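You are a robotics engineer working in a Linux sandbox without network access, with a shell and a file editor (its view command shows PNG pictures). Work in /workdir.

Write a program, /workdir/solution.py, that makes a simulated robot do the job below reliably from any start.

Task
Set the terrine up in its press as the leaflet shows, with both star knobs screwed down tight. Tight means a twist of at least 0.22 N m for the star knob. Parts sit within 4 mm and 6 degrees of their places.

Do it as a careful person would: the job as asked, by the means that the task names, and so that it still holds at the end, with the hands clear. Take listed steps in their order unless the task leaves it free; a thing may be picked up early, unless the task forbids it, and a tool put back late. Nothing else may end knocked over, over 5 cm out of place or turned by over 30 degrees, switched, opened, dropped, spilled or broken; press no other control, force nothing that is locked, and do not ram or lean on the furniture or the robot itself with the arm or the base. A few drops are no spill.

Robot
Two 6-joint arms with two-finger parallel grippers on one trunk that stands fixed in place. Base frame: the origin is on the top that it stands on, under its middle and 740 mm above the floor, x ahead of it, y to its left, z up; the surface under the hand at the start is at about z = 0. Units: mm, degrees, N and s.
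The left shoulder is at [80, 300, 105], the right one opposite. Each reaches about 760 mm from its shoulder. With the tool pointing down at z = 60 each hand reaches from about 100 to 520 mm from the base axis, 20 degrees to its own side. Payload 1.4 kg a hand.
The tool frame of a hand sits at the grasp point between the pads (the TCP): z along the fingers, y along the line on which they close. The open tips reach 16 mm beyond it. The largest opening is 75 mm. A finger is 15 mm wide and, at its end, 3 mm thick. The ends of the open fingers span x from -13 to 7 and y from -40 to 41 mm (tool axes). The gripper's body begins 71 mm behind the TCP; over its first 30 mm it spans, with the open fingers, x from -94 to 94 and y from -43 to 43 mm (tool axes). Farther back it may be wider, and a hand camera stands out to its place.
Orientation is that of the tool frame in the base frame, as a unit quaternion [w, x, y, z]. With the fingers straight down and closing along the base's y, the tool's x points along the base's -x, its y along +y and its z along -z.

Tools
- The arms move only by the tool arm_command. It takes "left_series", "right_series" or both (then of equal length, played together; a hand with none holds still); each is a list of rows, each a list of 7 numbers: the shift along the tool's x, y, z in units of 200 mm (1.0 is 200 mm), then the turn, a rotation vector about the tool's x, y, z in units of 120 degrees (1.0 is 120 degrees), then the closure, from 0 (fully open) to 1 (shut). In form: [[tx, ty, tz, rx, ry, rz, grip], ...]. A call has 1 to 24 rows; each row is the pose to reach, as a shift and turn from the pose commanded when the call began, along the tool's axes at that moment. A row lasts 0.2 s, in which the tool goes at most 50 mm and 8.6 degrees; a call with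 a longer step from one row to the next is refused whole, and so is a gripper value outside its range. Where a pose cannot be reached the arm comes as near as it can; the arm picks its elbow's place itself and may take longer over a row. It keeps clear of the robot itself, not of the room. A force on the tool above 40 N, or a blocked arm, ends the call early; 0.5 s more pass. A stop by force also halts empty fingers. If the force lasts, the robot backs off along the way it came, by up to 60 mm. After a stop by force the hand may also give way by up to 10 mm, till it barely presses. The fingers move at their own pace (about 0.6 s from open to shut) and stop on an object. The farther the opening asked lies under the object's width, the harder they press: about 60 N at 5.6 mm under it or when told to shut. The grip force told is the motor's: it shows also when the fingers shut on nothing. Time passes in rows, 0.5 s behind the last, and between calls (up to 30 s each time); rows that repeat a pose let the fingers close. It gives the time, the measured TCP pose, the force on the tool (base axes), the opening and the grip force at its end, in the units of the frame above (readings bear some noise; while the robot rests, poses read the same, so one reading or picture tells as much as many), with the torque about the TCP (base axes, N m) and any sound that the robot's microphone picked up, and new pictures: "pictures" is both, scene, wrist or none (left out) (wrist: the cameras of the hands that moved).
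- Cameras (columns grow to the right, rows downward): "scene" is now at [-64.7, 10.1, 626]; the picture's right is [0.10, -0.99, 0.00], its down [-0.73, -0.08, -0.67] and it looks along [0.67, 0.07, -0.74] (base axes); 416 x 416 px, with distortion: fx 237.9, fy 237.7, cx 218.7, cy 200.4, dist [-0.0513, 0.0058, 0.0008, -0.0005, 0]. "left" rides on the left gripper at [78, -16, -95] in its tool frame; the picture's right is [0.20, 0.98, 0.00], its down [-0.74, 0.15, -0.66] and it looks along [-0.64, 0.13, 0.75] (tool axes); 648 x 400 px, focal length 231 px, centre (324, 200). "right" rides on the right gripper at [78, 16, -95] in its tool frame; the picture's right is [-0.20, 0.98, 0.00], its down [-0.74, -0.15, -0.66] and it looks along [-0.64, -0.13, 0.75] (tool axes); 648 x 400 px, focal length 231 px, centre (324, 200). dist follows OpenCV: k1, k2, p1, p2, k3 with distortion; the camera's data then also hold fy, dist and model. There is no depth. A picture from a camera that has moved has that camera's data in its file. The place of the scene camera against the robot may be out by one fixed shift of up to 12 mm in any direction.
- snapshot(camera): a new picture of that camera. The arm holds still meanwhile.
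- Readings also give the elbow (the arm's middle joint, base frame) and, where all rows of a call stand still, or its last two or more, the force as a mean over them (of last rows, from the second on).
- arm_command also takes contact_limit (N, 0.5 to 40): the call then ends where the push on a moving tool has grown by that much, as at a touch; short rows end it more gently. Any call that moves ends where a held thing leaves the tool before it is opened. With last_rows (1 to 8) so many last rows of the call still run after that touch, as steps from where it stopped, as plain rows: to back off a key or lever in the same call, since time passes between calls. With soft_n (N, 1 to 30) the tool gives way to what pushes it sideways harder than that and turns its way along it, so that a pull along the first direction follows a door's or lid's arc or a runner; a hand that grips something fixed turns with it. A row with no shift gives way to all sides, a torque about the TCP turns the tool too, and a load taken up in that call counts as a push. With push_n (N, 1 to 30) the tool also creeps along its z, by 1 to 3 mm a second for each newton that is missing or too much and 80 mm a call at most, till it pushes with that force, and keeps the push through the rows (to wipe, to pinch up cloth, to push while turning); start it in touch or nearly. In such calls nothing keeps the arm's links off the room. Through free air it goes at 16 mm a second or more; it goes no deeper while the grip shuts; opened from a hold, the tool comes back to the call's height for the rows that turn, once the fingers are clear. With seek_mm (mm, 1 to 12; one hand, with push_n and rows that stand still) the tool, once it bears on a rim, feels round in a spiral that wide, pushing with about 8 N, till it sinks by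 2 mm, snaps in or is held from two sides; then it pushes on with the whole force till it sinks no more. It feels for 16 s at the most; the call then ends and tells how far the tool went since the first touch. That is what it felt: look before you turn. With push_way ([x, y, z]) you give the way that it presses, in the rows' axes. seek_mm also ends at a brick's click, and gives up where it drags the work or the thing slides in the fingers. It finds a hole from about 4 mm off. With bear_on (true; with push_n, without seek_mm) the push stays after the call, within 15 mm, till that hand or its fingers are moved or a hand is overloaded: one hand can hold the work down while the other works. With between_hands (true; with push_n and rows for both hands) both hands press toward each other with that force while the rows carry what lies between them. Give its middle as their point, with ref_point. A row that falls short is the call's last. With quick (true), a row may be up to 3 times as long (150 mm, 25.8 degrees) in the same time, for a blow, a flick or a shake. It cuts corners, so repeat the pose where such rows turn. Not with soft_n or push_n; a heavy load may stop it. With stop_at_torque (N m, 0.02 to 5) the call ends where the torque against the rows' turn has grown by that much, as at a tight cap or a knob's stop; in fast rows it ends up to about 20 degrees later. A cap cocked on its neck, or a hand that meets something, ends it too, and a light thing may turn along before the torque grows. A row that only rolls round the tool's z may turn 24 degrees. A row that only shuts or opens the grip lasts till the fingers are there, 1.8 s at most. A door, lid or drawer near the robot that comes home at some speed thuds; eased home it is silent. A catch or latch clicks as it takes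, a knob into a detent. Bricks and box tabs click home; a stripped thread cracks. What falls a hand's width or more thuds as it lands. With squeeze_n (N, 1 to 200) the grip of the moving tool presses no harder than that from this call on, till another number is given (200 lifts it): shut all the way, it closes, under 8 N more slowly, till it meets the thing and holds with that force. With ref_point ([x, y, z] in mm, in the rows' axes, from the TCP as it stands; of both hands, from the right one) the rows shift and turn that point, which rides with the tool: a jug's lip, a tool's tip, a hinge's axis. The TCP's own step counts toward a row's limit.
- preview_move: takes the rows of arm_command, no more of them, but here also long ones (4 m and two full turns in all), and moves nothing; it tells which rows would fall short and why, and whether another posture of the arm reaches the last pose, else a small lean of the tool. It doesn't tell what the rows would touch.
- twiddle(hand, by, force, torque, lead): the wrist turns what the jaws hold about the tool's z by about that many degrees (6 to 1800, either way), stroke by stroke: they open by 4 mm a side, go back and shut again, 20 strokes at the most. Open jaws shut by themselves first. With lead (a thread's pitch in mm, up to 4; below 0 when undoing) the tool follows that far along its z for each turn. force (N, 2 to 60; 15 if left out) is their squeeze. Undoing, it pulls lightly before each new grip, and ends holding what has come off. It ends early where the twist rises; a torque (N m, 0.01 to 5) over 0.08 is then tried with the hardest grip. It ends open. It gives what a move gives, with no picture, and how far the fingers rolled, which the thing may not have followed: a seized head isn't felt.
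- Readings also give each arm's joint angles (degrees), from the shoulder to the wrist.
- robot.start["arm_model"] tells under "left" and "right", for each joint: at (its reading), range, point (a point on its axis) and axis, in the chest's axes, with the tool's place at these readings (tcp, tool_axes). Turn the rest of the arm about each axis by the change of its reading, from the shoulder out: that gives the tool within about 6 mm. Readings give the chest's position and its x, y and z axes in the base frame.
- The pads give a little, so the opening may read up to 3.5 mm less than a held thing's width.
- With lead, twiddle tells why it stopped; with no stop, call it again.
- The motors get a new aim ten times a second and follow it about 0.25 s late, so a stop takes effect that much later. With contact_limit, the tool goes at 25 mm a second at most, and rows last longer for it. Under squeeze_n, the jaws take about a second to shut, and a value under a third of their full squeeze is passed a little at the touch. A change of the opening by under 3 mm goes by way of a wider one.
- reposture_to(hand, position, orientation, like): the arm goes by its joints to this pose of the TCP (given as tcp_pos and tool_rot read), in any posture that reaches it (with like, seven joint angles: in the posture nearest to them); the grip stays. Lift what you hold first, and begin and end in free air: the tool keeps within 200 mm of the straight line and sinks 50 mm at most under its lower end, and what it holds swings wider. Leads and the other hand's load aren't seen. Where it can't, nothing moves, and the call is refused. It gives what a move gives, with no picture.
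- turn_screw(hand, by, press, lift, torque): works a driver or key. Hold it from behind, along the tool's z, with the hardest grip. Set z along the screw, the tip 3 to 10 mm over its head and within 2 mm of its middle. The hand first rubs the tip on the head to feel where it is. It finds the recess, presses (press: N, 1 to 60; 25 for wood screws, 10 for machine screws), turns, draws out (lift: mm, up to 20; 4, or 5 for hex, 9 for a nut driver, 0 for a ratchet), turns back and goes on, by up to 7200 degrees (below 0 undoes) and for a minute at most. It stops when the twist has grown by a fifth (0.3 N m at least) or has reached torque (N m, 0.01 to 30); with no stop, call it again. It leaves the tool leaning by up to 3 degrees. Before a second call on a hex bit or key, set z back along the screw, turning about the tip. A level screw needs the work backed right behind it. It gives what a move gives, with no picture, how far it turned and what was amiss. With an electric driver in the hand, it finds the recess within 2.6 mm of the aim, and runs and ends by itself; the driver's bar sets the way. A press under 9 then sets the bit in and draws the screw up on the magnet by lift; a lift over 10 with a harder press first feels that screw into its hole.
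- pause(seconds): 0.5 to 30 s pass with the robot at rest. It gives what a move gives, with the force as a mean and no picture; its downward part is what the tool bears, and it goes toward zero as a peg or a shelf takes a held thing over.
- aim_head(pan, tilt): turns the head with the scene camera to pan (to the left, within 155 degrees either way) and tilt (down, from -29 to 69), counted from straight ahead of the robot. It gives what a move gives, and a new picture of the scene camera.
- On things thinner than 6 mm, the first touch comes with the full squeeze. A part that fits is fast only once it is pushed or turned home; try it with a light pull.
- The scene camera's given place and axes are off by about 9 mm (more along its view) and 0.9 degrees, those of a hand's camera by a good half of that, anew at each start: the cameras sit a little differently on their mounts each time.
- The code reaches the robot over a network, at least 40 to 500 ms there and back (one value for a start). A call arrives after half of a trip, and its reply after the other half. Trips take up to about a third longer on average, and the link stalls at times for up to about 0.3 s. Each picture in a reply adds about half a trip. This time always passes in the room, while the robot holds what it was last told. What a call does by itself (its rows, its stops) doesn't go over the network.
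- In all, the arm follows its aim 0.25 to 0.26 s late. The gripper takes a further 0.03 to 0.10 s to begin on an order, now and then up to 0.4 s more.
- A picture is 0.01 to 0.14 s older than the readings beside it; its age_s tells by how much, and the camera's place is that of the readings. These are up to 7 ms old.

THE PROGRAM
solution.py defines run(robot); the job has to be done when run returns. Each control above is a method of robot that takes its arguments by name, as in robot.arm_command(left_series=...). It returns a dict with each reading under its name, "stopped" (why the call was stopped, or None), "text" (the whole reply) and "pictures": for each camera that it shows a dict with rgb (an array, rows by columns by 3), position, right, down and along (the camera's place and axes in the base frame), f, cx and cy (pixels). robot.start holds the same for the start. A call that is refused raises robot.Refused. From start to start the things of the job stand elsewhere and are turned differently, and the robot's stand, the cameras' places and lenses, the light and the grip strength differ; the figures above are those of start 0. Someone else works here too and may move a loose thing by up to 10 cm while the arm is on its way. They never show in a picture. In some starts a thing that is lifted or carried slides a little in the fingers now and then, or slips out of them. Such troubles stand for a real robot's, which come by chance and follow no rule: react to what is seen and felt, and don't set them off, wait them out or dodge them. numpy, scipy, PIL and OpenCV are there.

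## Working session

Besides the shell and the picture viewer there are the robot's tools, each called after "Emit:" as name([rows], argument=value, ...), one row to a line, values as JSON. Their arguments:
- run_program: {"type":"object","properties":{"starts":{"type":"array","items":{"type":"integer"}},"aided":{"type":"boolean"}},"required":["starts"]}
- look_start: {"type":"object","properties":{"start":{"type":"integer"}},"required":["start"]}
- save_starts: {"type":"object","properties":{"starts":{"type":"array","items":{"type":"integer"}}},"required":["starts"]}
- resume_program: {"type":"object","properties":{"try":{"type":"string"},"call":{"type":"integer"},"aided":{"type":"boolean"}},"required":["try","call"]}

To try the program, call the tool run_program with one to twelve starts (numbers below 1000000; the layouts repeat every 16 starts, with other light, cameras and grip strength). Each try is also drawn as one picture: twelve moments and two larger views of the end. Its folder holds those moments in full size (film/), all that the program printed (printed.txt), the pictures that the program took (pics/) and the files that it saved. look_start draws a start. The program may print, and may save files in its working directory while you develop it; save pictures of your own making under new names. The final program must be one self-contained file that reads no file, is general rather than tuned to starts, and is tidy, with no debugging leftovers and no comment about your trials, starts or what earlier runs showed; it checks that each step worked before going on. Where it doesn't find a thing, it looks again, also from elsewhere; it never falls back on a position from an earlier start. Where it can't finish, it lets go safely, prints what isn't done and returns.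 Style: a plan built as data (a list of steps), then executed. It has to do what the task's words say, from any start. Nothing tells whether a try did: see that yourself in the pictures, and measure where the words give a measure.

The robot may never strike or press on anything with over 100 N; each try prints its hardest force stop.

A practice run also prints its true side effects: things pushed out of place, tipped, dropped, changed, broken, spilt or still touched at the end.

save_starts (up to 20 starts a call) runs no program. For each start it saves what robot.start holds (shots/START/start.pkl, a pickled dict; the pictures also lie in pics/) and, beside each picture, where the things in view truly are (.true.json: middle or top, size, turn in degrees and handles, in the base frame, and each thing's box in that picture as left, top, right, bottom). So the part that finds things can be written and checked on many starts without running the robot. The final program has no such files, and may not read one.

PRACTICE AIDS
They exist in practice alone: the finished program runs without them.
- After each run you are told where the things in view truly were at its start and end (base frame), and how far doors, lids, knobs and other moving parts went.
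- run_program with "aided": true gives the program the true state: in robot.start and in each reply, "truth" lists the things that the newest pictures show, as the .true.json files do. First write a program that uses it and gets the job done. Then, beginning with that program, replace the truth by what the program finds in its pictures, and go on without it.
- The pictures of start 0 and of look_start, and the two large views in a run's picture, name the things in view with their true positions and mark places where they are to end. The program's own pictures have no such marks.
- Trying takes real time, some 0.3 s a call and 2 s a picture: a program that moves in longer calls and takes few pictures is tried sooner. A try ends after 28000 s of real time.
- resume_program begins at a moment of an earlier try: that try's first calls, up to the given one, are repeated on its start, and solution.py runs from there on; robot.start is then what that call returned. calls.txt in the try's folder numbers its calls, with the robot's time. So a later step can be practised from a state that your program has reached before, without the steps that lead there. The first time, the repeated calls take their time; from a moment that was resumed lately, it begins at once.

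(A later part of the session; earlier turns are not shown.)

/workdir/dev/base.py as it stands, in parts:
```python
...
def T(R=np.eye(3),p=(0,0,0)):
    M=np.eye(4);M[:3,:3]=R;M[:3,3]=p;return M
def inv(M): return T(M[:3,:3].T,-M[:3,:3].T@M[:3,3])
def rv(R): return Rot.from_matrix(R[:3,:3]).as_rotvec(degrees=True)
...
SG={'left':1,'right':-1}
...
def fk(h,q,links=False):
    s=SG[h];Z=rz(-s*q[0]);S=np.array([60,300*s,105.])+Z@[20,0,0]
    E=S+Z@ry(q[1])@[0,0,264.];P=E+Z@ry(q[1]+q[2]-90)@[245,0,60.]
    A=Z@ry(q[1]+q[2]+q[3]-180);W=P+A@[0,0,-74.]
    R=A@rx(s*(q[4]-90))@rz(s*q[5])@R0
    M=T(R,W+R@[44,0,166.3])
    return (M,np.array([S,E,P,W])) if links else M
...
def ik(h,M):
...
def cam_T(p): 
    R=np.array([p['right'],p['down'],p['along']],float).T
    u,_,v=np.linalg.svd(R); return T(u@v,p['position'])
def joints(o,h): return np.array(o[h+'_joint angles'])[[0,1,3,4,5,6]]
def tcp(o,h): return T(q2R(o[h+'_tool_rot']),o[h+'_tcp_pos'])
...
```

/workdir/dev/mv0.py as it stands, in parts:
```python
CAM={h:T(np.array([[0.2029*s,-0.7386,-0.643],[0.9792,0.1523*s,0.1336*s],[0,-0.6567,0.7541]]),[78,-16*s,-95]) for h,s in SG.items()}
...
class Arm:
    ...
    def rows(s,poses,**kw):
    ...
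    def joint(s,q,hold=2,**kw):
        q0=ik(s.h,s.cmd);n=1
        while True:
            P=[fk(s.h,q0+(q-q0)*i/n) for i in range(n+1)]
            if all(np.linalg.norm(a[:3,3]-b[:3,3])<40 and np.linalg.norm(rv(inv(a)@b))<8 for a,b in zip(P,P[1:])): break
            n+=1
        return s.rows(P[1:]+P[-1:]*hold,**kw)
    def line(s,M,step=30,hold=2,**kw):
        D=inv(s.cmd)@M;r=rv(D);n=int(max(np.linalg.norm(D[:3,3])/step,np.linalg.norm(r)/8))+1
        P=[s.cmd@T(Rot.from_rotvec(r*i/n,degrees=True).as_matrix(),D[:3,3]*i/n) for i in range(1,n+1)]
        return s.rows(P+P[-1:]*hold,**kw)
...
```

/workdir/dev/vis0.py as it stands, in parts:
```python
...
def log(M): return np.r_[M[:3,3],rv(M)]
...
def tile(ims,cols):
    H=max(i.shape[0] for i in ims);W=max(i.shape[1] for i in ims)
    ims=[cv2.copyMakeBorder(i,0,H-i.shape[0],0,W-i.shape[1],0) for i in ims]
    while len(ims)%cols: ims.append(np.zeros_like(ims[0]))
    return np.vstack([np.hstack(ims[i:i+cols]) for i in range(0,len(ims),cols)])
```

View /workdir/v/a.png

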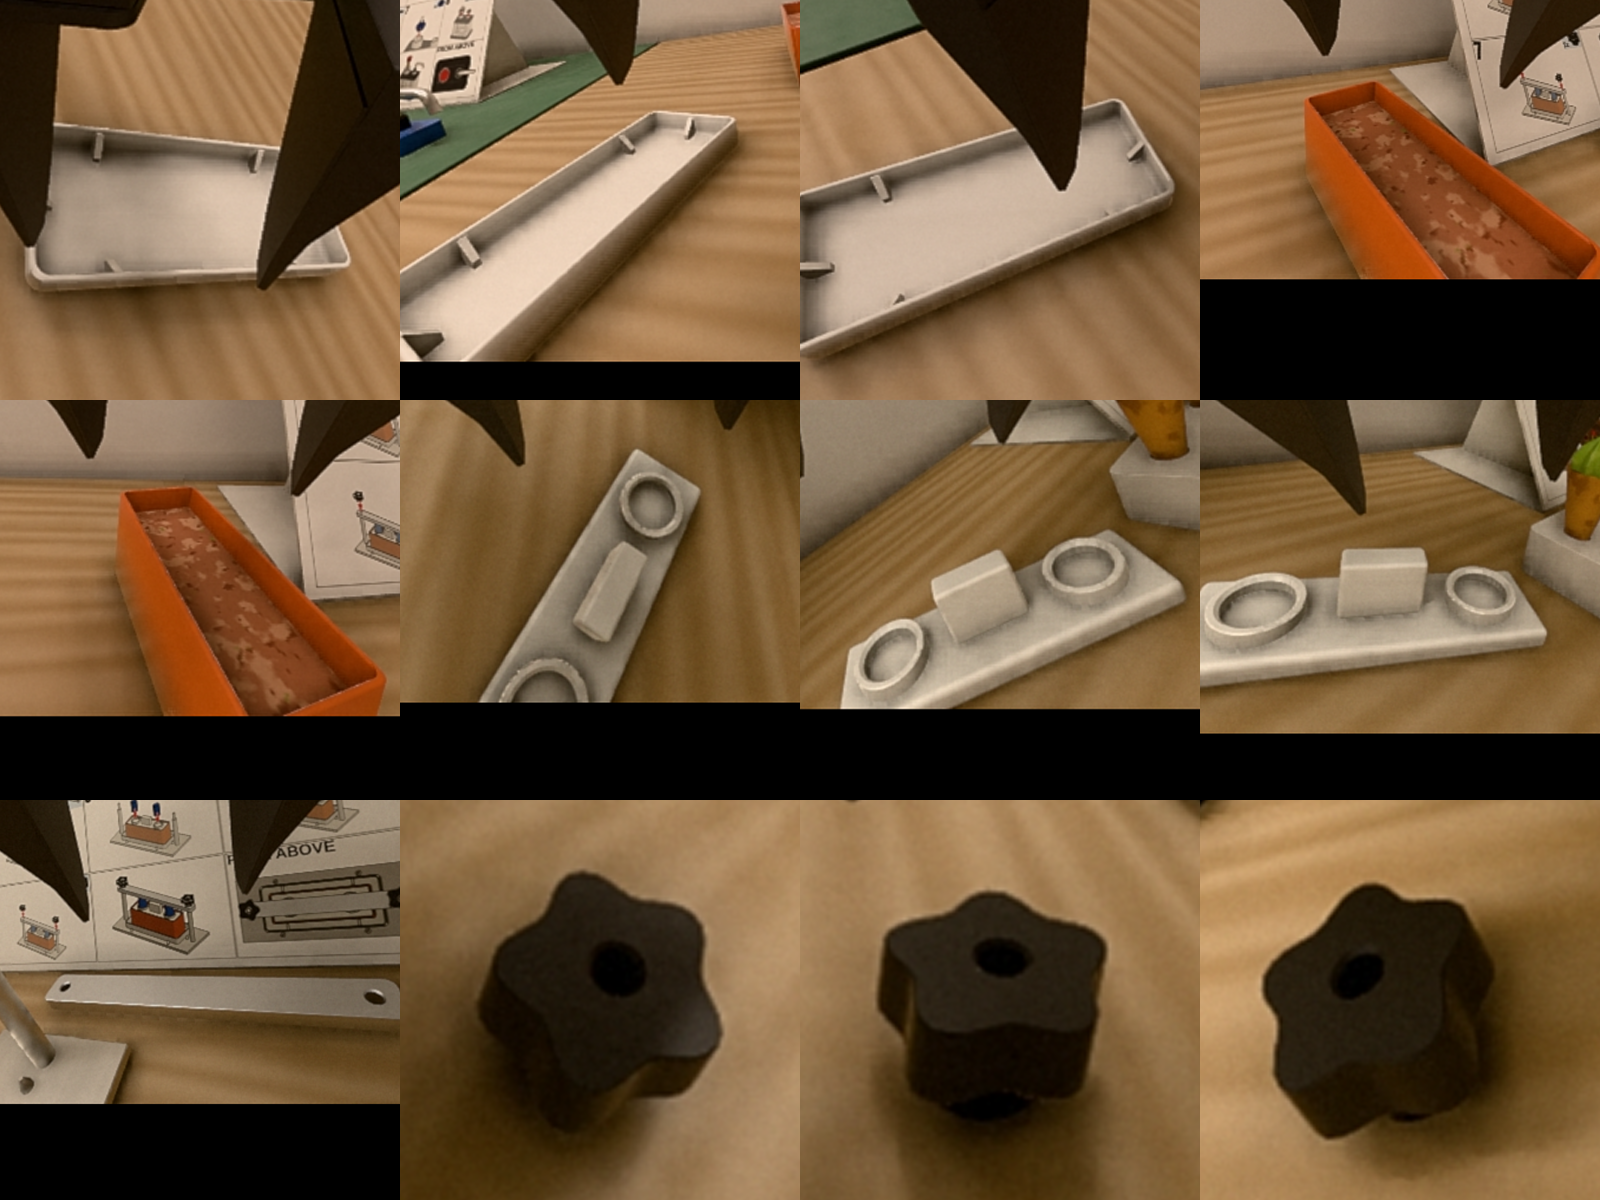

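```bash
cd /workdir/dev; cat > k2.py <<'EOF'
from vis0 import *
def jac(h,q):
    M=fk(h,q);J=[]
    for j in range(6):
        N=fk(h,q+np.eye(6)[j]*.01);J.append(np.r_[(N[:3,3]-M[:3,3])/1000,np.radians(rv(N@inv(M)))]/np.radians(.01))
    return np.array(J)
for st in (6,7,11):
    A=pickle.load(open(f'../runs/008_start{st}/log.pkl','rb'))
    for h in SG:
        E=[e for e in A if e['kind']=='move' and e['h']==h and e['qc'] is not None]
        d=np.array([e['qc']-ik(h,e['tcp']) for e in E]);tau=np.array([jac(h,e['q'])@np.r_[e['f'],e['tq']] for e in E])
        ok=abs(d).max(1)<2;d,tau=d[ok],tau[ok]
        k=[np.polyfit(d[:,j],-tau[:,j],1) for j in range(6)]
        print(st,h,'Nm/deg',np.array(k)[:,0],'c',np.array(k)[:,1],'res',np.array([np.std(np.polyval(k[j],d[:,j])+tau[:,j]) for j in range(6)]),'p90',np.percentile(abs(tau),90,axis=0))
A=pickle.load(open(f'../runs/008_start7/log.pkl','rb'));m=[i for i,e in enumerate(A) if e['kind']=='mark']
for e in A[m[0]-1:m[1]]:
    if e['kind']=='move': print(e['qc']-A[m[0]-1]['qc'],ik(e['h'],e['tcp'])-A[m[0]-1]['qc'],e['f'],e['tq'])
EOF
python3 k2.py
```

```text
6 left Nm/deg [ 0.41  0.33  1.08  0.32 -0.05  0.08] c [-0.01 -0.03 -0.02  0.02 -0.01 -0.02] res [0.26 0.41 0.65 0.53 0.11 0.07] p90 [0.42 0.68 1.19 0.83 0.16 0.14]
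6 right Nm/deg [ 0.71  0.04  0.76 -0.58  0.01  0.08] c [ 0.02 -0.15  0.08 -0.07 -0.02 -0.01] res [0.33 0.52 0.89 0.7  0.13 0.11] p90 [0.59 0.85 1.56 1.26 0.21 0.15]
7 left Nm/deg [ 0.26  0.1   0.89  0.02 -0.04  0.09] c [ 0.   -0.19 -0.23 -0.14  0.   -0.02] res [0.25 0.49 0.82 0.64 0.1  0.08] p90 [0.37 0.89 1.49 1.16 0.13 0.15]
7 right Nm/deg [ 0.64  0.16  1.25 -0.08 -0.05  0.11] c [ 0.05 -0.12  0.   -0.06 -0.01  0.  ] res [0.34 0.56 0.86 0.81 0.12 0.1 ] p90 [0.6  0.89 1.63 1.21 0.21 0.19]
11 left Nm/deg [ 0.58  0.1   0.99 -0.22 -0.04  0.07] c [ 0.06 -0.09 -0.19 -0.11 -0.03 -0.  ] res [0.27 0.48 0.7  0.59 0.11 0.09] p90 [0.52 0.78 1.31 0.95 0.2  0.15]
11 right Nm/deg [ 0.46  0.25  1.07 -0.01 -0.04  0.08] c [ 0.   -0.11 -0.14 -0.07 -0.02 -0.01] res [0.24 0.46 0.76 0.61 0.12 0.07] p90 [0.39 0.79 1.42 0.95 0.2  0.13]
[0. 0. 0. 0. 0. 0.] [ 0.11 -0.39 -0.29  0.16 -0.3   0.26] [-4.7, -0.8, -3.3] [0.0, -0.02, 0.02]
[0.25 0.25 0.25 0.25 0.25 0.25] [ 0.26 -0.04 -0.4   0.49 -0.05  0.26] [-2.8, 0.4, -1.1] [-0.08, -0.05, 0.0]
[0.5 0.5 0.5 0.5 0.5 0.5] [ 0.27  0.12 -0.28  0.67 -0.05  0.28] [0.9, 0.0, 1.8] [-0.03, 0.03, 0.0]
[0.75 0.75 0.75 0.75 0.75 0.75] [0.58 0.22 0.11 0.66 0.34 0.3 ] [-0.6, 0.9, 0.0] [-0.01, -0.06, -0.07]
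[1. 1. 1. 1. 1. 1.] [0.73 0.58 0.57 0.99 0.49 0.56] [-2.5, 0.3, -1.4] [-0.02, -0.06, 0.01]
[1.25 1.25 1.25 1.25 1.25 1.25] [0.94 0.7  0.97 0.94 0.52 0.65] [-1.2, 0.7, -0.4] [0.01, -0.04, -0.04]
[1.5 1.5 1.5 1.5 1.5 1.5] [1.24 1.13 1.4  1.47 1.03 1.03] [2.4, 0.6, 1.4] [-0.04, 0.03, -0.05]
[1.75 1.75 1.75 1.75 1.75 1.75] [1.56 1.26 1.61 1.6  1.19 1.34] [-4.3, 0.8, -1.6] [-0.06, -0.06, -0.04]
[1.5 1.5 1.5 1.5 1.5 1.5] [1.45 1.41 1.41 1.64 1.18 1.35] [-6.7, -0.7, -3.8] [-0.02, -0.04, 0.02]
[1.25 1.25 1.25 1.25 1.25 1.25] [1.31 1.59 1.06 1.82 1.16 1.32] [-1.9, 0.4, -1.6] [-0.02, -0.03, 0.02]
[1. 1. 1. 1. 1. 1.] [1.2  1.45 0.95 1.49 1.05 1.33] [-3.8, -0.1, -2.9] [-0.02, -0.01, 0.03]
[0.75 0.75 0.75 0.75 0.75 0.75] [0.94 1.4  0.91 0.99 0.91 1.2 ] [2.9, -0.7, 0.1] [0.01, 0.04, 0.03]
[0.5 0.5 0.5 0.5 0.5 0.5] [0.79 1.44 0.7  1.05 0.86 0.81] [-2.1, -0.7, -2.5] [0.01, -0.01, 0.03]
[0.25 0.25 0.25 0.25 0.25 0.25] [0.38 1.32 0.33 0.83 0.44 0.45] [-0.9, -0.6, -2.2] [0.04, 0.01, -0.01]
[0. 0. 0. 0. 0. 0.] [0.26 0.89 0.29 0.38 0.29 0.22] [6.3, -0.6, 1.6] [0.06, 0.11, -0.02]
[-0.25 -0.25 -0.25 -0.25 -0.25 -0.25] [0.11 0.72 0.1  0.17 0.16 0.21] [-2.5, 0.8, -2.7] [0.0, 0.0, 0.0]
[-0.5 -0.5 -0.5 -0.5 -0.5 -0.5] [-0.2   0.24 -0.25 -0.16 -0.28 -0.16] [5.1, -1.2, 2.1] [0.05, 0.06, 0.09]
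[-0.75 -0.75 -0.75 -0.75 -0.75 -0.75] [-0.57  0.12 -0.41 -0.34 -0.58 -0.26] [-4.6, 0.1, -3.1] [0.02, -0.05, 0.04]
[0.75 0.75 0.75 0.75 0.75 0.75] [0.62 0.07 0.1  0.47 0.48 0.44] [1.3, 0.5, 1.6] [-0.03, 0.0, -0.05]
[2.25 2.25 2.25 2.25 2.25 2.25] [2.27 1.13 2.83 1.22 1.62 1.9 ] [-2.9, 0.6, -0.2] [-0.07, -0.06, -0.01]
[2.4 2.4 2.4 2.4 2.4 2.4] [2.24 1.67 2.75 1.81 1.72 2.23] [-2.4, 0.5, -0.5] [-0.05, -0.04, -0.02]
[2.55 2.55 2.55 2.55 2.55 2.55] [2.51 1.74 2.74 1.87 1.96 2.13] [-0.9, 0.3, 0.5] [-0.02, -0.03, -0.02]
[0.75 0.75 0.75 0.75 0.75 0.75] [0.98 1.6  2.13 0.84 0.88 1.13] [-3.4, -0.7, -3.0] [0.03, 0.05, 0.04]
[-1.05 -1.05 -1.05 -1.05 -1.05 -1.05] [-0.77 -0.2  -0.46 -0.66 -0.78 -0.66] [-0.9, -0.5, -1.8] [0.03, 0.03, 0.08]
[-1.2 -1.2 -1.2 -1.2 -1.2 -1.2] [-0.84 -0.26 -1.   -0.75 -0.73 -0.96] [1.3, 0.2, -0.3] [0.02, 0.03, 0.05]
[-1.2 -1.2 -1.2 -1.2 -1.2 -1.2] [-0.84 -0.4  -0.79 -0.94 -0.72 -0.85] [1.3, -0.4, -0.9] [0.04, 0.03, 0.08]
```

```bash
cd /workdir/dev; cat > k3.py <<'EOF'
from vis0 import *
A=pickle.load(open(f'../runs/008_start7/log.pkl','rb'));m=[i for i,e in enumerate(A) if e['kind']=='mark']
for e in A[m[0]-1:m[1]]:
    if e['kind']=='move': print(e['tcp'][:3,3]-e['cmd'][:3,3],rv(e['tcp']@inv(e['cmd'])),e['q']-ik(e['h'],e['tcp']))
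n=0
for i,e in enumerate(A):
    if e['kind']=='pic' and e['h']!='scene' and n<8:
        n+=1;print('cam vs tcp',log(inv(tcp(e,e['h'])@CAM[e['h']])@cam_T(e['pic'])))
EOF
python3 k3.py; sed -n 1,12p ../runs/008_start7/calls.txt | cut -c1-250
```

```text
[-0.16 -1.8   3.83] [-0.36 -0.51  0.07] [-0.11 -0.01 -0.01  0.04 -0.1  -0.06]
[ 0.77 -0.91  4.8 ] [-0.29 -0.7  -0.07] [ 0.04 -0.06  0.1  -0.09  0.05  0.04]
[1.43 0.16 5.93] [-0.48 -0.97 -0.12] [ 0.03 -0.02  0.18 -0.17 -0.05  0.02]
[2.01 0.32 6.33] [-0.31 -1.25 -0.36] [ 0.02 -0.02  0.19 -0.06  0.06 -0.  ]
[1.12 0.67 4.59] [-0.41 -0.84 -0.27] [ 0.07 -0.08  0.13 -0.19  0.01  0.04]
[1.85 0.39 4.82] [-0.61 -1.13 -0.42] [-0.04 -0.1   0.13 -0.04 -0.02 -0.05]
[0.21 0.71 2.81] [-0.39 -0.48 -0.29] [-0.04  0.07  0.    0.03 -0.03 -0.03]
[ 0.79 -0.1   3.66] [-0.5  -0.75 -0.32] [-0.06 -0.06  0.09 -0.1   0.01 -0.04]
[-0.39 -0.49  0.91] [-0.29 -0.02 -0.16] [-0.05  0.09 -0.11  0.06 -0.08 -0.05]
[-1.55 -0.71 -1.38] [-0.08  0.72 -0.01] [-0.01 -0.09  0.14 -0.12 -0.06 -0.02]
[-1.58 -1.43 -2.71] [0.   0.88 0.13] [-0.    0.05 -0.05  0.01  0.05 -0.03]
[-1.09 -1.18 -4.97] [0.08 1.05 0.28] [ 0.06 -0.   -0.01  0.01  0.09  0.1 ]
[-2.27 -1.14 -7.07] [0.3  1.68 0.1 ] [ 0.01 -0.04 -0.    0.05  0.04  0.09]
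[-1.83 -0.51 -7.5 ] [0.15 1.73 0.11] [ 0.02 -0.02 -0.03 -0.03  0.06  0.05]
[-1.76 -1.1  -7.27] [0.23 1.56 0.03] [ 0.04  0.11 -0.09  0.02  0.01  0.08]
[-1.97 -1.7  -8.16] [0.27 1.74 0.19] [-0.01 -0.02 -0.    0.03  0.04 -0.01]
[-1.45 -1.72 -6.2 ] [0.11 1.33 0.08] [-0.   -0.04 -0.05 -0.04 -0.02 -0.04]
[-1.9  -1.15 -7.57] [0.01 1.63 0.34] [-0.03 -0.02  0.11 -0.06 -0.02  0.06]
[2.71 0.32 7.43] [-0.21 -1.6  -0.23] [-0.02  0.03 -0.1   0.13  0.02 -0.04]
[ 1.61 -1.75  4.47] [-0.62 -1.53 -0.46] [-0.07  0.07 -0.13  0.08  0.08 -0.  ]
[ 0.82 -0.82  3.  ] [-0.68 -0.94 -0.11] [ 0.06  0.03  0.05 -0.01 -0.02 -0.03]
[ 1.73 -1.19  4.12] [-0.58 -1.26 -0.46] [-0.01 -0.04  0.06  0.03  0.04  0.07]
[ -4.49  -1.38 -11.57] [0.09 2.32 0.17] [ 0.02 -0.   -0.03  0.06  0.02  0.07]
[-2.53 -1.54 -8.67] [0.11 1.84 0.17] [-0.03  0.1  -0.14  0.06 -0.02 -0.04]
[-1.42 -1.39 -7.49] [0.34 1.6  0.01] [-0.06 -0.04  0.1  -0.05 -0.07  0.06]
[-1.42 -1.39 -7.49] [0.32 1.49 0.12] [-0.06  0.1  -0.11  0.14 -0.08 -0.05]
1 2.2 s arm_command
2 7.2 s arm_command
3 9.5 s arm_command
4 14.4 s arm_command
5 15.7 s aim_head
6 17.3 s aim_head
7 19.3 s aim_head
8 24.7 s arm_command
9 30.4 s arm_command
10 30.7 s snapshot
11 32.9 s arm_command
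12 33.0 s snapshotTraceback (most recent call last):
  File "/workdir/dev/k3.py", line 8, in <module>
    n+=1;print('cam vs tcp',log(inv(tcp(e,e['h'])@CAM[e['h']])@cam_T(e['pic'])))
                                                  ^^^
NameError: name 'CAM' is not defined
```

```bash
cd /workdir/dev; cat > e4.py <<'EOF'
def main(robot):
    rng=np.random.default_rng(1);d=np.array([.27,.6,.3,.35,.43,.38]);R=[]
    for h in SG:
        a=Arm(robot,h)
        for qb in ([0,25,65,75,90,0.],[0,-5,95,70,80,50.],[0,55,30,60,90,-40.]):
            M0=fk(h,np.array(qb));a.joint(np.array(qb));print(h,M0[:3,3])
            for k in range(2):
              M=T(p=rng.uniform(-15,15,3))@M0;q=ik(h,M);up=T(p=[*rng.uniform(-3,3,2),20])@M
              for mode in ('comp','dith','dith2','dith1'):
                a.line(up);err=[];off=np.zeros(6)
                for it in range(4):
                    qm=ik(h,T(fk(h,joints(a.o,h))[:3,:3],a.o[h+'_tcp_pos']));e=q-qm
                    if mode=='comp':
                        if it==0:
                            c=q+d*np.clip(e/.1,-1,1);c0=ik(h,a.cmd);a.rows([fk(h,c0+(c-c0)*t) for t in (.4,.7,.9,1,1)],pictures='none')
                        else:
                            c=ik(h,a.cmd);lead=c-qm;same=lead*np.sign(e)>.6*d
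                            c=np.where(abs(e)<.06,c,np.where(same,c+e,q+np.sign(e)*d*.8));a.rows([fk(h,c)]*2,pictures='none')
                    else:
                        if it: off+=e*.8
                        else: a.line(M,hold=0)
                        sg=np.array([1,1,-1,1,1,1])
                        if mode=='dith': amp=np.repeat(np.linspace(1.8,.6,11)*(-1)**np.arange(11),2)
                        if mode=='dith2': amp=np.repeat(np.linspace(1.6,.8,6)*(-1)**np.arange(6),2)
                        if mode=='dith1': amp=np.linspace(3,.6,16)*(-1)**np.arange(16)
                        a.rows([fk(h,q+off+sg*d*x) for x in [*amp,0]])
                    err.append(np.r_[np.array(a.o[h+'_tcp_pos'])-M[:3,3],joints(a.o,h)-q])
                R.append((h,qb,mode,np.array(err)))
            o=robot.pause(seconds=1);print(o[h+'_tcp_pos'],a.o[h+'_tcp_pos'])
    pickle.dump(R,open('r.pkl','wb'))
EOF
cat base.py mv0.py e4.py > ../solution.py
```

```text
(no output)
```

Emit:
run_program(starts=[2,3], aided=true)

```text
start 2: the program crashed; ended at 0 s after 0 calls; force stops 0; side effects: none; picture: runs/009_start2/film.png
truly, at the start (base frame, mm): terrine press middle [365.0, 39.0, 67.0], turned -95.0 degrees; drip tray middle [256.0, 421.0, 10.0], turned 109.0 degrees; terrine mould middle [410.0, 237.0, 30.0], turned -3.0 degrees; pressing plate middle [551.0, -223.0, 18.0], turned 6.0 degrees; bridge bar middle [172.0, 99.0, 6.0], turned 59.0 degrees; pusher block middle [451.0, -135.0, 20.0], turned 77.0 degrees; pusher block middle [314.0, -217.0, 20.0], turned -86.0 degrees; star knob middle [499.0, 23.0, 12.0], turned -34.0 degrees; star knob middle [273.0, -160.0, 12.0], turned -144.0 degrees; tart shell middle [357.0, -387.0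, 12.0], turned 124.0 degrees; salmon cone middle [463.0, -418.0, 49.0], turned 90.0 degrees; tart shell middle [277.0, -387.0, 12.0], turned 90.0 degrees; pastry tray middle [317.0, -427.0, 6.0], turned -90.0 degrees; salmon cone middle [463.0, -482.0, 49.0], turned 90.0 degrees; tart shell middle [357.0, -467.0, 12.0], turned 141.0 degrees; cone stand middle [495.0, -450.0, 15.0], turned -90.0 degrees
truly, at the end (base frame, mm): terrine press middle [365.0, 39.0, 67.0], turned -95.0 degrees; drip tray middle [256.0, 421.0, 10.0], turned 109.0 degrees; terrine mould middle [410.0, 237.0, 30.0], turned -3.0 degrees; pressing plate middle [551.0, -223.0, 18.0], turned 6.0 degrees; bridge bar middle [172.0, 99.0, 6.0], turned 59.0 degrees; pusher block middle [451.0, -135.0, 20.0], turned 77.0 degrees; pusher block middle [314.0, -217.0, 20.0], turned -86.0 degrees; star knob middle [499.0, 23.0, 12.0], turned -34.0 degrees; star knob middle [273.0, -160.0, 12.0], turned -144.0 degrees; tart shell middle [357.0, -387.0, 12.0], turned 124.0 degrees; salmon cone middle [463.0, -418.0, 49.0], turned 90.0 degrees; tart shell middle [277.0, -387.0, 12.0], turned 90.0 degrees; pastry tray middle [317.0, -427.0, 6.0], turned -90.0 degrees; salmon cone middle [463.0, -482.0, 49.0], turned 90.0 degrees; tart shell middle [357.0, -467.0, 12.0], turned 141.0 degrees; cone stand middle [495.0, -450.0, 15.0], turned -90.0 degrees
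Traceback (most recent call last):
KeyError: 'run'

start 3: the program crashed; ended at 0 s after 0 calls; force stops 0; side effects: none; picture: runs/009_start3/film.png
truly, at the start (base frame, mm): terrine press middle [490.0, 87.0, 67.0], turned 92.0 degrees; drip tray middle [277.0, 238.0, 10.0], turned 16.0 degrees; terrine mould middle [570.0, 393.0, 30.0], turned 38.0 degrees; pressing plate middle [534.0, -308.0, 18.0], turned -35.0 degrees; bridge bar middle [342.0, 8.0, 6.0], turned 88.0 degrees; pusher block middle [353.0, -265.0, 20.0], turned -168.0 degrees; pusher block middle [265.0, 5.0, 20.0], turned 16.0 degrees; star knob middle [218.0, -110.0, 12.0], turned 35.0 degrees; star knob middle [270.0, -205.0, 12.0], turned 23.0 degrees; tart shell middle [357.0, -387.0, 12.0], turned 124.0 degrees; salmon cone middle [463.0, -418.0, 49.0], turned 90.0 degrees; tart shell middle [277.0, -387.0, 12.0], turned 90.0 degrees; pastry tray middle [317.0, -427.0, 6.0], turned -90.0 degrees; salmon cone middle [463.0, -482.0, 49.0], turned 90.0 degrees; tart shell middle [357.0, -467.0, 12.0], turned 141.0 degrees; cone stand middle [495.0, -450.0, 15.0], turned -90.0 degrees
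truly, at the end (base frame, mm): terrine press middle [490.0, 87.0, 67.0], turned 92.0 degrees; drip tray middle [277.0, 238.0, 10.0], turned 16.0 degrees; terrine mould middle [570.0, 393.0, 30.0], turned 38.0 degrees; pressing plate middle [534.0, -308.0, 18.0], turned -35.0 degrees; bridge bar middle [342.0, 8.0, 6.0], turned 88.0 degrees; pusher block middle [353.0, -265.0, 20.0], turned -168.0 degrees; pusher block middle [265.0, 5.0, 20.0], turned 16.0 degrees; star knob middle [218.0, -110.0, 12.0], turned 35.0 degrees; star knob middle [270.0, -205.0, 12.0], turned 23.0 degrees; tart shell middle [357.0, -387.0, 12.0], turned 124.0 degrees; salmon cone middle [463.0, -418.0, 49.0], turned 90.0 degrees; tart shell middle [277.0, -387.0, 12.0], turned 90.0 degrees; pastry tray middle [317.0, -427.0, 6.0], turned -90.0 degrees; salmon cone middle [463.0, -482.0, 49.0], turned 90.0 degrees; tart shell middle [357.0, -467.0, 12.0], turned 141.0 degrees; cone stand middle [495.0, -450.0, 15.0], turned -90.0 degrees
Traceback (most recent call last):
KeyError: 'run'
```

```bash
cd /workdir/dev; printf 'def run(robot):\n    main(robot)\n' >> e4.py; cat base.py mv0.py e4.py > ../solution.py
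```

```text
(no output)
```

Emit:
run_program(starts=[2], aided=true)

```text
start 2: the program crashed; ended at 265 s after 98 calls; force stops 0; side effects: terrine leaflet is still touched; picture: runs/010_start2/film.png
truly, at the start (base frame, mm): terrine press middle [365.0, 39.0, 67.0], turned -95.0 degrees; drip tray middle [256.0, 421.0, 10.0], turned 109.0 degrees; terrine mould middle [410.0, 237.0, 30.0], turned -3.0 degrees; pressing plate middle [551.0, -223.0, 18.0], turned 6.0 degrees; bridge bar middle [172.0, 99.0, 6.0], turned 59.0 degrees; pusher block middle [451.0, -135.0, 20.0], turned 77.0 degrees; pusher block middle [314.0, -217.0, 20.0], turned -86.0 degrees; star knob middle [499.0, 23.0, 12.0], turned -34.0 degrees; star knob middle [273.0, -160.0, 12.0], turned -144.0 degrees; tart shell middle [357.0, -387.0, 12.0], turned 124.0 degrees; salmon cone middle [463.0, -418.0, 49.0], turned 90.0 degrees; tart shell middle [277.0, -387.0, 12.0], turned 90.0 degrees; pastry tray middle [317.0, -427.0, 6.0], turned -90.0 degrees; salmon cone middle [463.0, -482.0, 49.0], turned 90.0 degrees; tart shell middle [357.0, -467.0, 12.0], turned 141.0 degrees; cone stand middle [495.0, -450.0, 15.0], turned -90.0 degrees
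truly, at the end (base frame, mm): terrine press middle [365.0, 39.0, 67.0], turned -95.0 degrees; drip tray middle [256.0, 421.0, 10.0], turned 109.0 degrees; terrine mould middle [410.0, 237.0, 30.0], turned -3.0 degrees; pressing plate middle [551.0, -223.0, 18.0], turned 6.0 degrees; bridge bar middle [172.0, 99.0, 6.0], turned 59.0 degrees; pusher block middle [451.0, -135.0, 20.0], turned 77.0 degrees; pusher block middle [314.0, -217.0, 20.0], turned -86.0 degrees; star knob middle [499.0, 23.0, 12.0], turned -34.0 degrees; star knob middle [273.0, -160.0, 12.0], turned -144.0 degrees; tart shell middle [357.0, -387.0, 12.0], turned 124.0 degrees; salmon cone middle [463.0, -418.0, 49.0], turned 90.0 degrees; tart shell middle [277.0, -387.0, 12.0], turned 90.0 degrees; pastry tray middle [317.0, -427.0, 6.0], turned -90.0 degrees; salmon cone middle [463.0, -482.0, 49.0], turned 90.0 degrees; tart shell middle [357.0, -467.0, 12.0], turned 141.0 degrees; cone stand middle [495.0, -450.0, 15.0], turned -90.0 degrees
left [456.26 300.   160.77]
[454.4, 310.0, 158.2] [454.4, 310.0, 158.1]
left [354.74 237.93 200.39]
[353.6, 226.5, 197.6] [353.6, 226.3, 197.6]
left [645.31 328.28 121.37]
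!! time_s: 264.9
left_tcp_pos: [646.0, 323.3, 129.9]
left_tool_rot: [0.284, 0.326, 0.897, 0.095]
left_wrist_force: [-0.2, 0.1, 1.0]
left_wrist_torque: [-0.04, 0.01, -0.02]
left_gripper_width: 74.9
left_gripper_force: 0.2
left_joint angles: [0.3, 61.7, 0.0, 14.6, 68.9, 89.3, -39.5]
left_elbow: [312.1, 298.8, 229.6]
left hand out of reach, approached as far as the arm can: row 1 (row 1: the arm can't take that pose from this posture; short by 16.0 mm and 0.0 degrees)
right_tcp_pos: [398.1, -295.5, 119.4]
right_tool_rot: [-0.013, 0.0, 1.0, 0.004]
right_wrist_force: [-0.6, -0.7, -0.2]
right_wrist_torque: [-0.04, -0.03, 0.03]
right_gripper_width: 74.9
right_gripper_force: 0.0
right_joint angles: [0.5, 26.3, 0.0, 73.6, 81.6, 89.5, 0.4]
right_elbow: [197.0, -299.1, 342.0]
left joints allow a turn about the tool's z of: [70.0, 0.0]
chest position: [0.1, 0.1, 105.1]
chest axes: [[1.0, 0.0, 0.0], [0.0, 1.0, 0.0], [0.0, 0.0, 1.0]]
head pan, tilt: [16.2, 58.7]
Traceback (most recent call last):
  File "solution.py", line 109, in run
    main(robot)
    ~~~~^^^^^^^
  File "solution.py", line 89, in main
    qm=ik(h,T(fk(h,joints(a.o,h))[:3,:3],a.o[h+'_tcp_pos']));e=q-qm
                                                               ~^~~
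TypeError: unsupported operand type(s) for -: 'NoneType' and 'NoneType'
```

```bash
cd /workdir/dev; python3 -c "
from base import *
R=pickle.load(open('../runs/010_start2/r.pkl','rb'))
for m in ('comp','dith','dith2','dith1'):
    E=np.array([r[3] for r in R if r[2]==m]);print(m)
    for it in range(4): print('  ',E[:,it].mean(0),np.sqrt((E[:,it]**2).mean(0)))
"
```

```text
Traceback (most recent call last):
  File "<string>", line 3, in <module>
    R=pickle.load(open('../runs/010_start2/r.pkl','rb'))
                  ~~~~^^^^^^^^^^^^^^^^^^^^^^^^^^^^^^^^^
FileNotFoundError: [Errno 2] No such file or directory: '../runs/010_start2/r.pkl'
```

```bash
cd /workdir/dev; sed -i 's/\[0,55,30,60,90,-40.\]/[0,38,52,60,90,-40.]/; s/^            o=robot.pause.*/            pickle.dump(R,open("r.pkl","wb"))/' e4.py; cat base.py mv0.py e4.py > ../solution.py
```

```text
(no output)
```

Emit:
run_program(starts=[8], aided=true)

```text
start 8: the program ran to its end; ended at 762 s after 282 calls; force stops 0; side effects: none; picture: runs/011_start8/film.png
truly, at the start (base frame, mm): terrine press middle [403.0, 102.0, 67.0], turned 163.0 degrees; drip tray middle [264.0, 340.0, 10.0], turned 165.0 degrees; terrine mould middle [579.0, 355.0, 30.0], turned 167.0 degrees; pressing plate middle [465.0, -287.0, 18.0], turned -95.0 degrees; bridge bar middle [203.0, -53.0, 6.0], turned -95.0 degrees; pusher block middle [380.0, -125.0, 20.0], turned 6.0 degrees; pusher block middle [382.0, -226.0, 20.0], turned 88.0 degrees; star knob middle [173.0, -238.0, 12.0], turned 75.0 degrees; star knob middle [597.0, -257.0, 12.0], turned 16.0 degrees; tart shell middle [357.0, -387.0, 12.0], turned 124.0 degrees; salmon cone middle [463.0, -418.0, 49.0], turned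 90.0 degrees; tart shell middle [277.0, -387.0, 12.0], turned 90.0 degrees; pastry tray middle [317.0, -427.0, 6.0], turned -90.0 degrees; salmon cone middle [463.0, -482.0, 49.0], turned 90.0 degrees; tart shell middle [357.0, -467.0, 12.0], turned 141.0 degrees; cone stand middle [495.0, -450.0, 15.0], turned -90.0 degrees
truly, at the end (base frame, mm): terrine press middle [403.0, 102.0, 67.0], turned 163.0 degrees; drip tray middle [264.0, 340.0, 10.0], turned 165.0 degrees; terrine mould middle [579.0, 355.0, 30.0], turned 167.0 degrees; pressing plate middle [465.0, -287.0, 18.0], turned -95.0 degrees; bridge bar middle [203.0, -53.0, 6.0], turned -95.0 degrees; pusher block middle [380.0, -125.0, 20.0], turned 6.0 degrees; pusher block middle [382.0, -226.0, 20.0], turned 88.0 degrees; star knob middle [173.0, -238.0, 12.0], turned 75.0 degrees; star knob middle [597.0, -257.0, 12.0], turned 16.0 degrees; avocado cone middle [527.0, -418.0, 49.0], turned 90.0 degrees; salmon cone middle [463.0, -418.0, 49.0], turned 90.0 degrees; cone stand middle [495.0, -450.0, 15.0], turned -90.0 degrees; tart shell middle [357.0, -387.0, 12.0], turned 124.0 degrees; pastry tray middle [317.0, -427.0, 6.0], turned -90.0 degrees; terrine press leaflet middle [682.0, 38.0, 133.0], turned -90.0 degrees; tart shell middle [277.0, -387.0, 12.0], turned 90.0 degrees
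left [456.26 300.   160.77]
left [354.74 237.93 200.39]
left [578.49 328.28 148.08]
right [ 456.26 -300.    160.77]
right [ 354.74 -237.93  200.39]
right [ 578.49 -328.28  148.08]
```

```bash
cd /workdir/dev; python3 -c "
from base import *
R=pickle.load(open('../runs/011_start8/r.pkl','rb'))
for m in ('comp','dith','dith2','dith1'):
    E=np.array([r[3] for r in R if r[2]==m]);print(m)
    for it in range(4): print('  ',E[:,it].mean(0),np.sqrt((E[:,it]**2).mean(0)))
"
```

```text
comp
   [ 0.16  0.47 -0.99  0.    0.27 -0.25  0.19  0.03  0.03] [0.69 0.99 2.17 0.12 0.33 0.35 0.34 0.17 0.09]
   [-0.13 -0.02 -0.43 -0.05 -0.11  0.26 -0.2   0.02 -0.02] [0.63 0.62 1.24 0.08 0.25 0.35 0.28 0.12 0.15]
   [-0.41 -0.27 -0.46  0.04 -0.13  0.33 -0.17  0.02  0.06] [1.08 0.81 1.47 0.1  0.21 0.36 0.35 0.25 0.14]
   [-0.36  0.34 -0.15 -0.07 -0.16  0.31 -0.17 -0.04 -0.02] [0.77 0.69 2.27 0.12 0.3  0.4  0.24 0.09 0.11]
dith
   [-0.45  0.13 -0.28  0.01 -0.05  0.14 -0.02  0.01  0.01] [0.69 0.31 1.48 0.09 0.13 0.37 0.22 0.15 0.07]
   [-0.19  0.07 -0.37 -0.01  0.05  0.02  0.03  0.09  0.02] [0.59 0.29 1.99 0.07 0.13 0.49 0.32 0.16 0.09]
   [ 0.11 -0.19 -0.18 -0.02 -0.03  0.1  -0.1  -0.06 -0.05] [0.42 0.58 1.35 0.1  0.21 0.15 0.13 0.18 0.11]
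   [ 0.09 -0.02 -0.83  0.04  0.02  0.18 -0.14 -0.02  0.01] [0.71 0.41 1.77 0.1  0.25 0.27 0.3  0.15 0.08]
dith2
   [-0.21 -0.13 -1.9  -0.02  0.1   0.25 -0.12 -0.04 -0.06] [0.72 0.72 2.3  0.1  0.18 0.37 0.2  0.12 0.13]
   [-0.37  0.26 -0.7   0.   -0.    0.14 -0.02 -0.01  0.04] [0.72 0.41 1.74 0.07 0.13 0.28 0.22 0.14 0.16]
   [-0.15  0.28  0.93  0.06 -0.09 -0.05  0.04  0.04  0.01] [0.57 0.71 1.62 0.12 0.12 0.26 0.22 0.13 0.12]
   [ 0.07  0.1  -0.28  0.02 -0.01  0.08 -0.07 -0.01  0.01] [0.66 0.44 1.46 0.08 0.19 0.44 0.31 0.12 0.11]
dith1
   [-0.55 -0.07 -1.38  0.03 -0.08  0.37 -0.16  0.02  0.03] [0.81 0.47 2.33 0.07 0.18 0.47 0.23 0.14 0.12]
   [-0.28  0.18  0.64  0.03 -0.06 -0.01  0.08 -0.   -0.08] [0.94 0.56 2.4  0.06 0.26 0.28 0.26 0.08 0.2 ]
   [-0.17 -0.06 -0.24  0.02 -0.08  0.16 -0.1   0.02  0.05] [0.67 0.56 1.85 0.07 0.16 0.43 0.3  0.05 0.18]
   [ 0.15 -0.03 -0.05  0.03  0.09 -0.13  0.07  0.04 -0.  ] [0.5  0.73 1.06 0.09 0.18 0.24 0.17 0.1  0.15]
```

```bash
cd /workdir/dev; cat > k4.py <<'EOF'
from vis0 import *
import base,json
A=pickle.load(open(f'../runs/008_start7/log.pkl','rb'))+pickle.load(open(f'../runs/008_start6/log.pkl','rb'))
for h in SG:
    N=np.array([inv(tcp(e,h))@cam_T(e['pic']) for e in A if e['kind']=='pic' and e['h']==h]);print(h,N.mean(0)[:3].round(4).tolist(),N.std(0)[:3,3],np.array([rv(n@inv(N[0])) for n in N]).std(0))
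    print('  q(cam)-q(read)',np.mean(D:=[ik(h,cam_T(e['pic'])@inv(N.mean(0)))-joints(e,h) for e in A if e['kind']=='pic' and e['h']==h],0),np.std(D,0))
for i in range(16):
    s=pickle.load(open(f'../shots/{i}/start.pkl','rb'));o=[]
    for c in ('scene','left','right'):
        I=cv2.GaussianBlur(s['pictures'][c]['rgb'].astype(np.float32),(0,0),1)+4;a=np.log(I[...,0]/I[...,1]);b=np.log(I[...,1]/I[...,2]);m=(a+b>.35)&(a+b<1.4)&(I[...,0]>70)&(a>0)&(b>0)
        H,xa,xb=np.histogram2d(a[m],b[m],60,[[0,.9],[0,.9]]);k=np.unravel_index(cv2.GaussianBlur(H,(0,0),1.5).argmax(),H.shape);w=m&(abs(a-xa[k[0]])<.07)&(abs(b-xb[k[1]])<.12)
        o.append('%.2f %.2f R%3d f%.2f'%(np.median(a[w]),np.median(b[w]),np.median(I[...,0][w]),w.mean()))
    print(i,' | '.join(o))
ims=[]
for st in (6,7,9,11):
    ims+=[e['pic']['rgb'][...,::-1] for e in pickle.load(open(f'../runs/008_start{st}/log.pkl','rb')) if e['kind']=='pic' and e['h']=='scene'][1:]
cv2.imwrite('../v/a.png',tile(ims,4))
EOF
python3 k4.py
```

```text
left [[0.204, -0.7383, -0.6429, 77.804], [0.979, 0.154, 0.1338, -16.1119], [0.0002, -0.6567, 0.7542, -95.0253]] [0.38 0.3  0.19] [0.07 0.09 0.05]
  q(cam)-q(read) [-0.04  0.05 -0.11  0.05 -0.08 -0.05] [0.05 0.07 0.09 0.09 0.06 0.08]
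right [[-0.2024, -0.739, -0.6425, 77.8546], [0.9793, -0.1527, -0.1327, 16.0866], [-0.0, -0.6561, 0.7547, -94.8201]] [0.27 0.26 0.45] [0.14 0.13 0.06]
  q(cam)-q(read) [ 0.02  0.06 -0.11  0.13  0.01  0.02] [0.04 0.1  0.16 0.14 0.06 0.04]
0 0.25 0.42 R155 f0.31 | 0.27 0.37 R165 f0.35 | 0.25 0.42 R156 f0.27
1 0.17 0.32 R157 f0.31 | 0.18 0.33 R183 f0.35 | 0.17 0.31 R170 f0.46
2 0.17 0.32 R167 f0.27 | 0.25 0.35 R193 f0.36 | 0.21 0.34 R164 f0.35
3 0.18 0.33 R159 f0.31 | 0.18 0.32 R227 f0.44 | 0.17 0.33 R181 f0.32
4 0.22 0.34 R171 f0.22 | 0.18 0.30 R183 f0.35 | 0.26 0.37 R173 f0.31
5 0.17 0.29 R166 f0.28 | 0.17 0.27 R207 f0.50 | 0.19 0.29 R164 f0.31
6 0.15 0.24 R171 f0.15 | 0.17 0.22 R190 f0.31 | 0.14 0.26 R143 f0.16
7 0.22 0.34 R178 f0.33 | 0.19 0.27 R195 f0.42 | 0.20 0.31 R198 f0.33
8 0.11 0.30 R154 f0.15 | 0.14 0.29 R188 f0.39 | 0.18 0.32 R150 f0.32
9 0.14 0.26 R188 f0.24 | 0.13 0.28 R193 f0.33 | 0.12 0.29 R147 f0.18
10 0.16 0.25 R167 f0.19 | 0.17 0.25 R183 f0.32 | 0.18 0.27 R170 f0.34
11 0.16 0.27 R148 f0.33 | 0.16 0.28 R166 f0.38 | 0.21 0.31 R167 f0.32
12 0.24 0.38 R157 f0.28 | 0.21 0.32 R169 f0.40 | 0.15 0.32 R157 f0.30
13 0.20 0.32 R165 f0.25 | 0.24 0.33 R183 f0.46 | 0.22 0.35 R161 f0.28
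14 0.22 0.40 R136 f0.20 | 0.22 0.39 R183 f0.39 | 0.25 0.44 R176 f0.31
15 0.18 0.33 R224 f0.32 | 0.20 0.31 R224 f0.35 | 0.17 0.32 R189 f0.36
```

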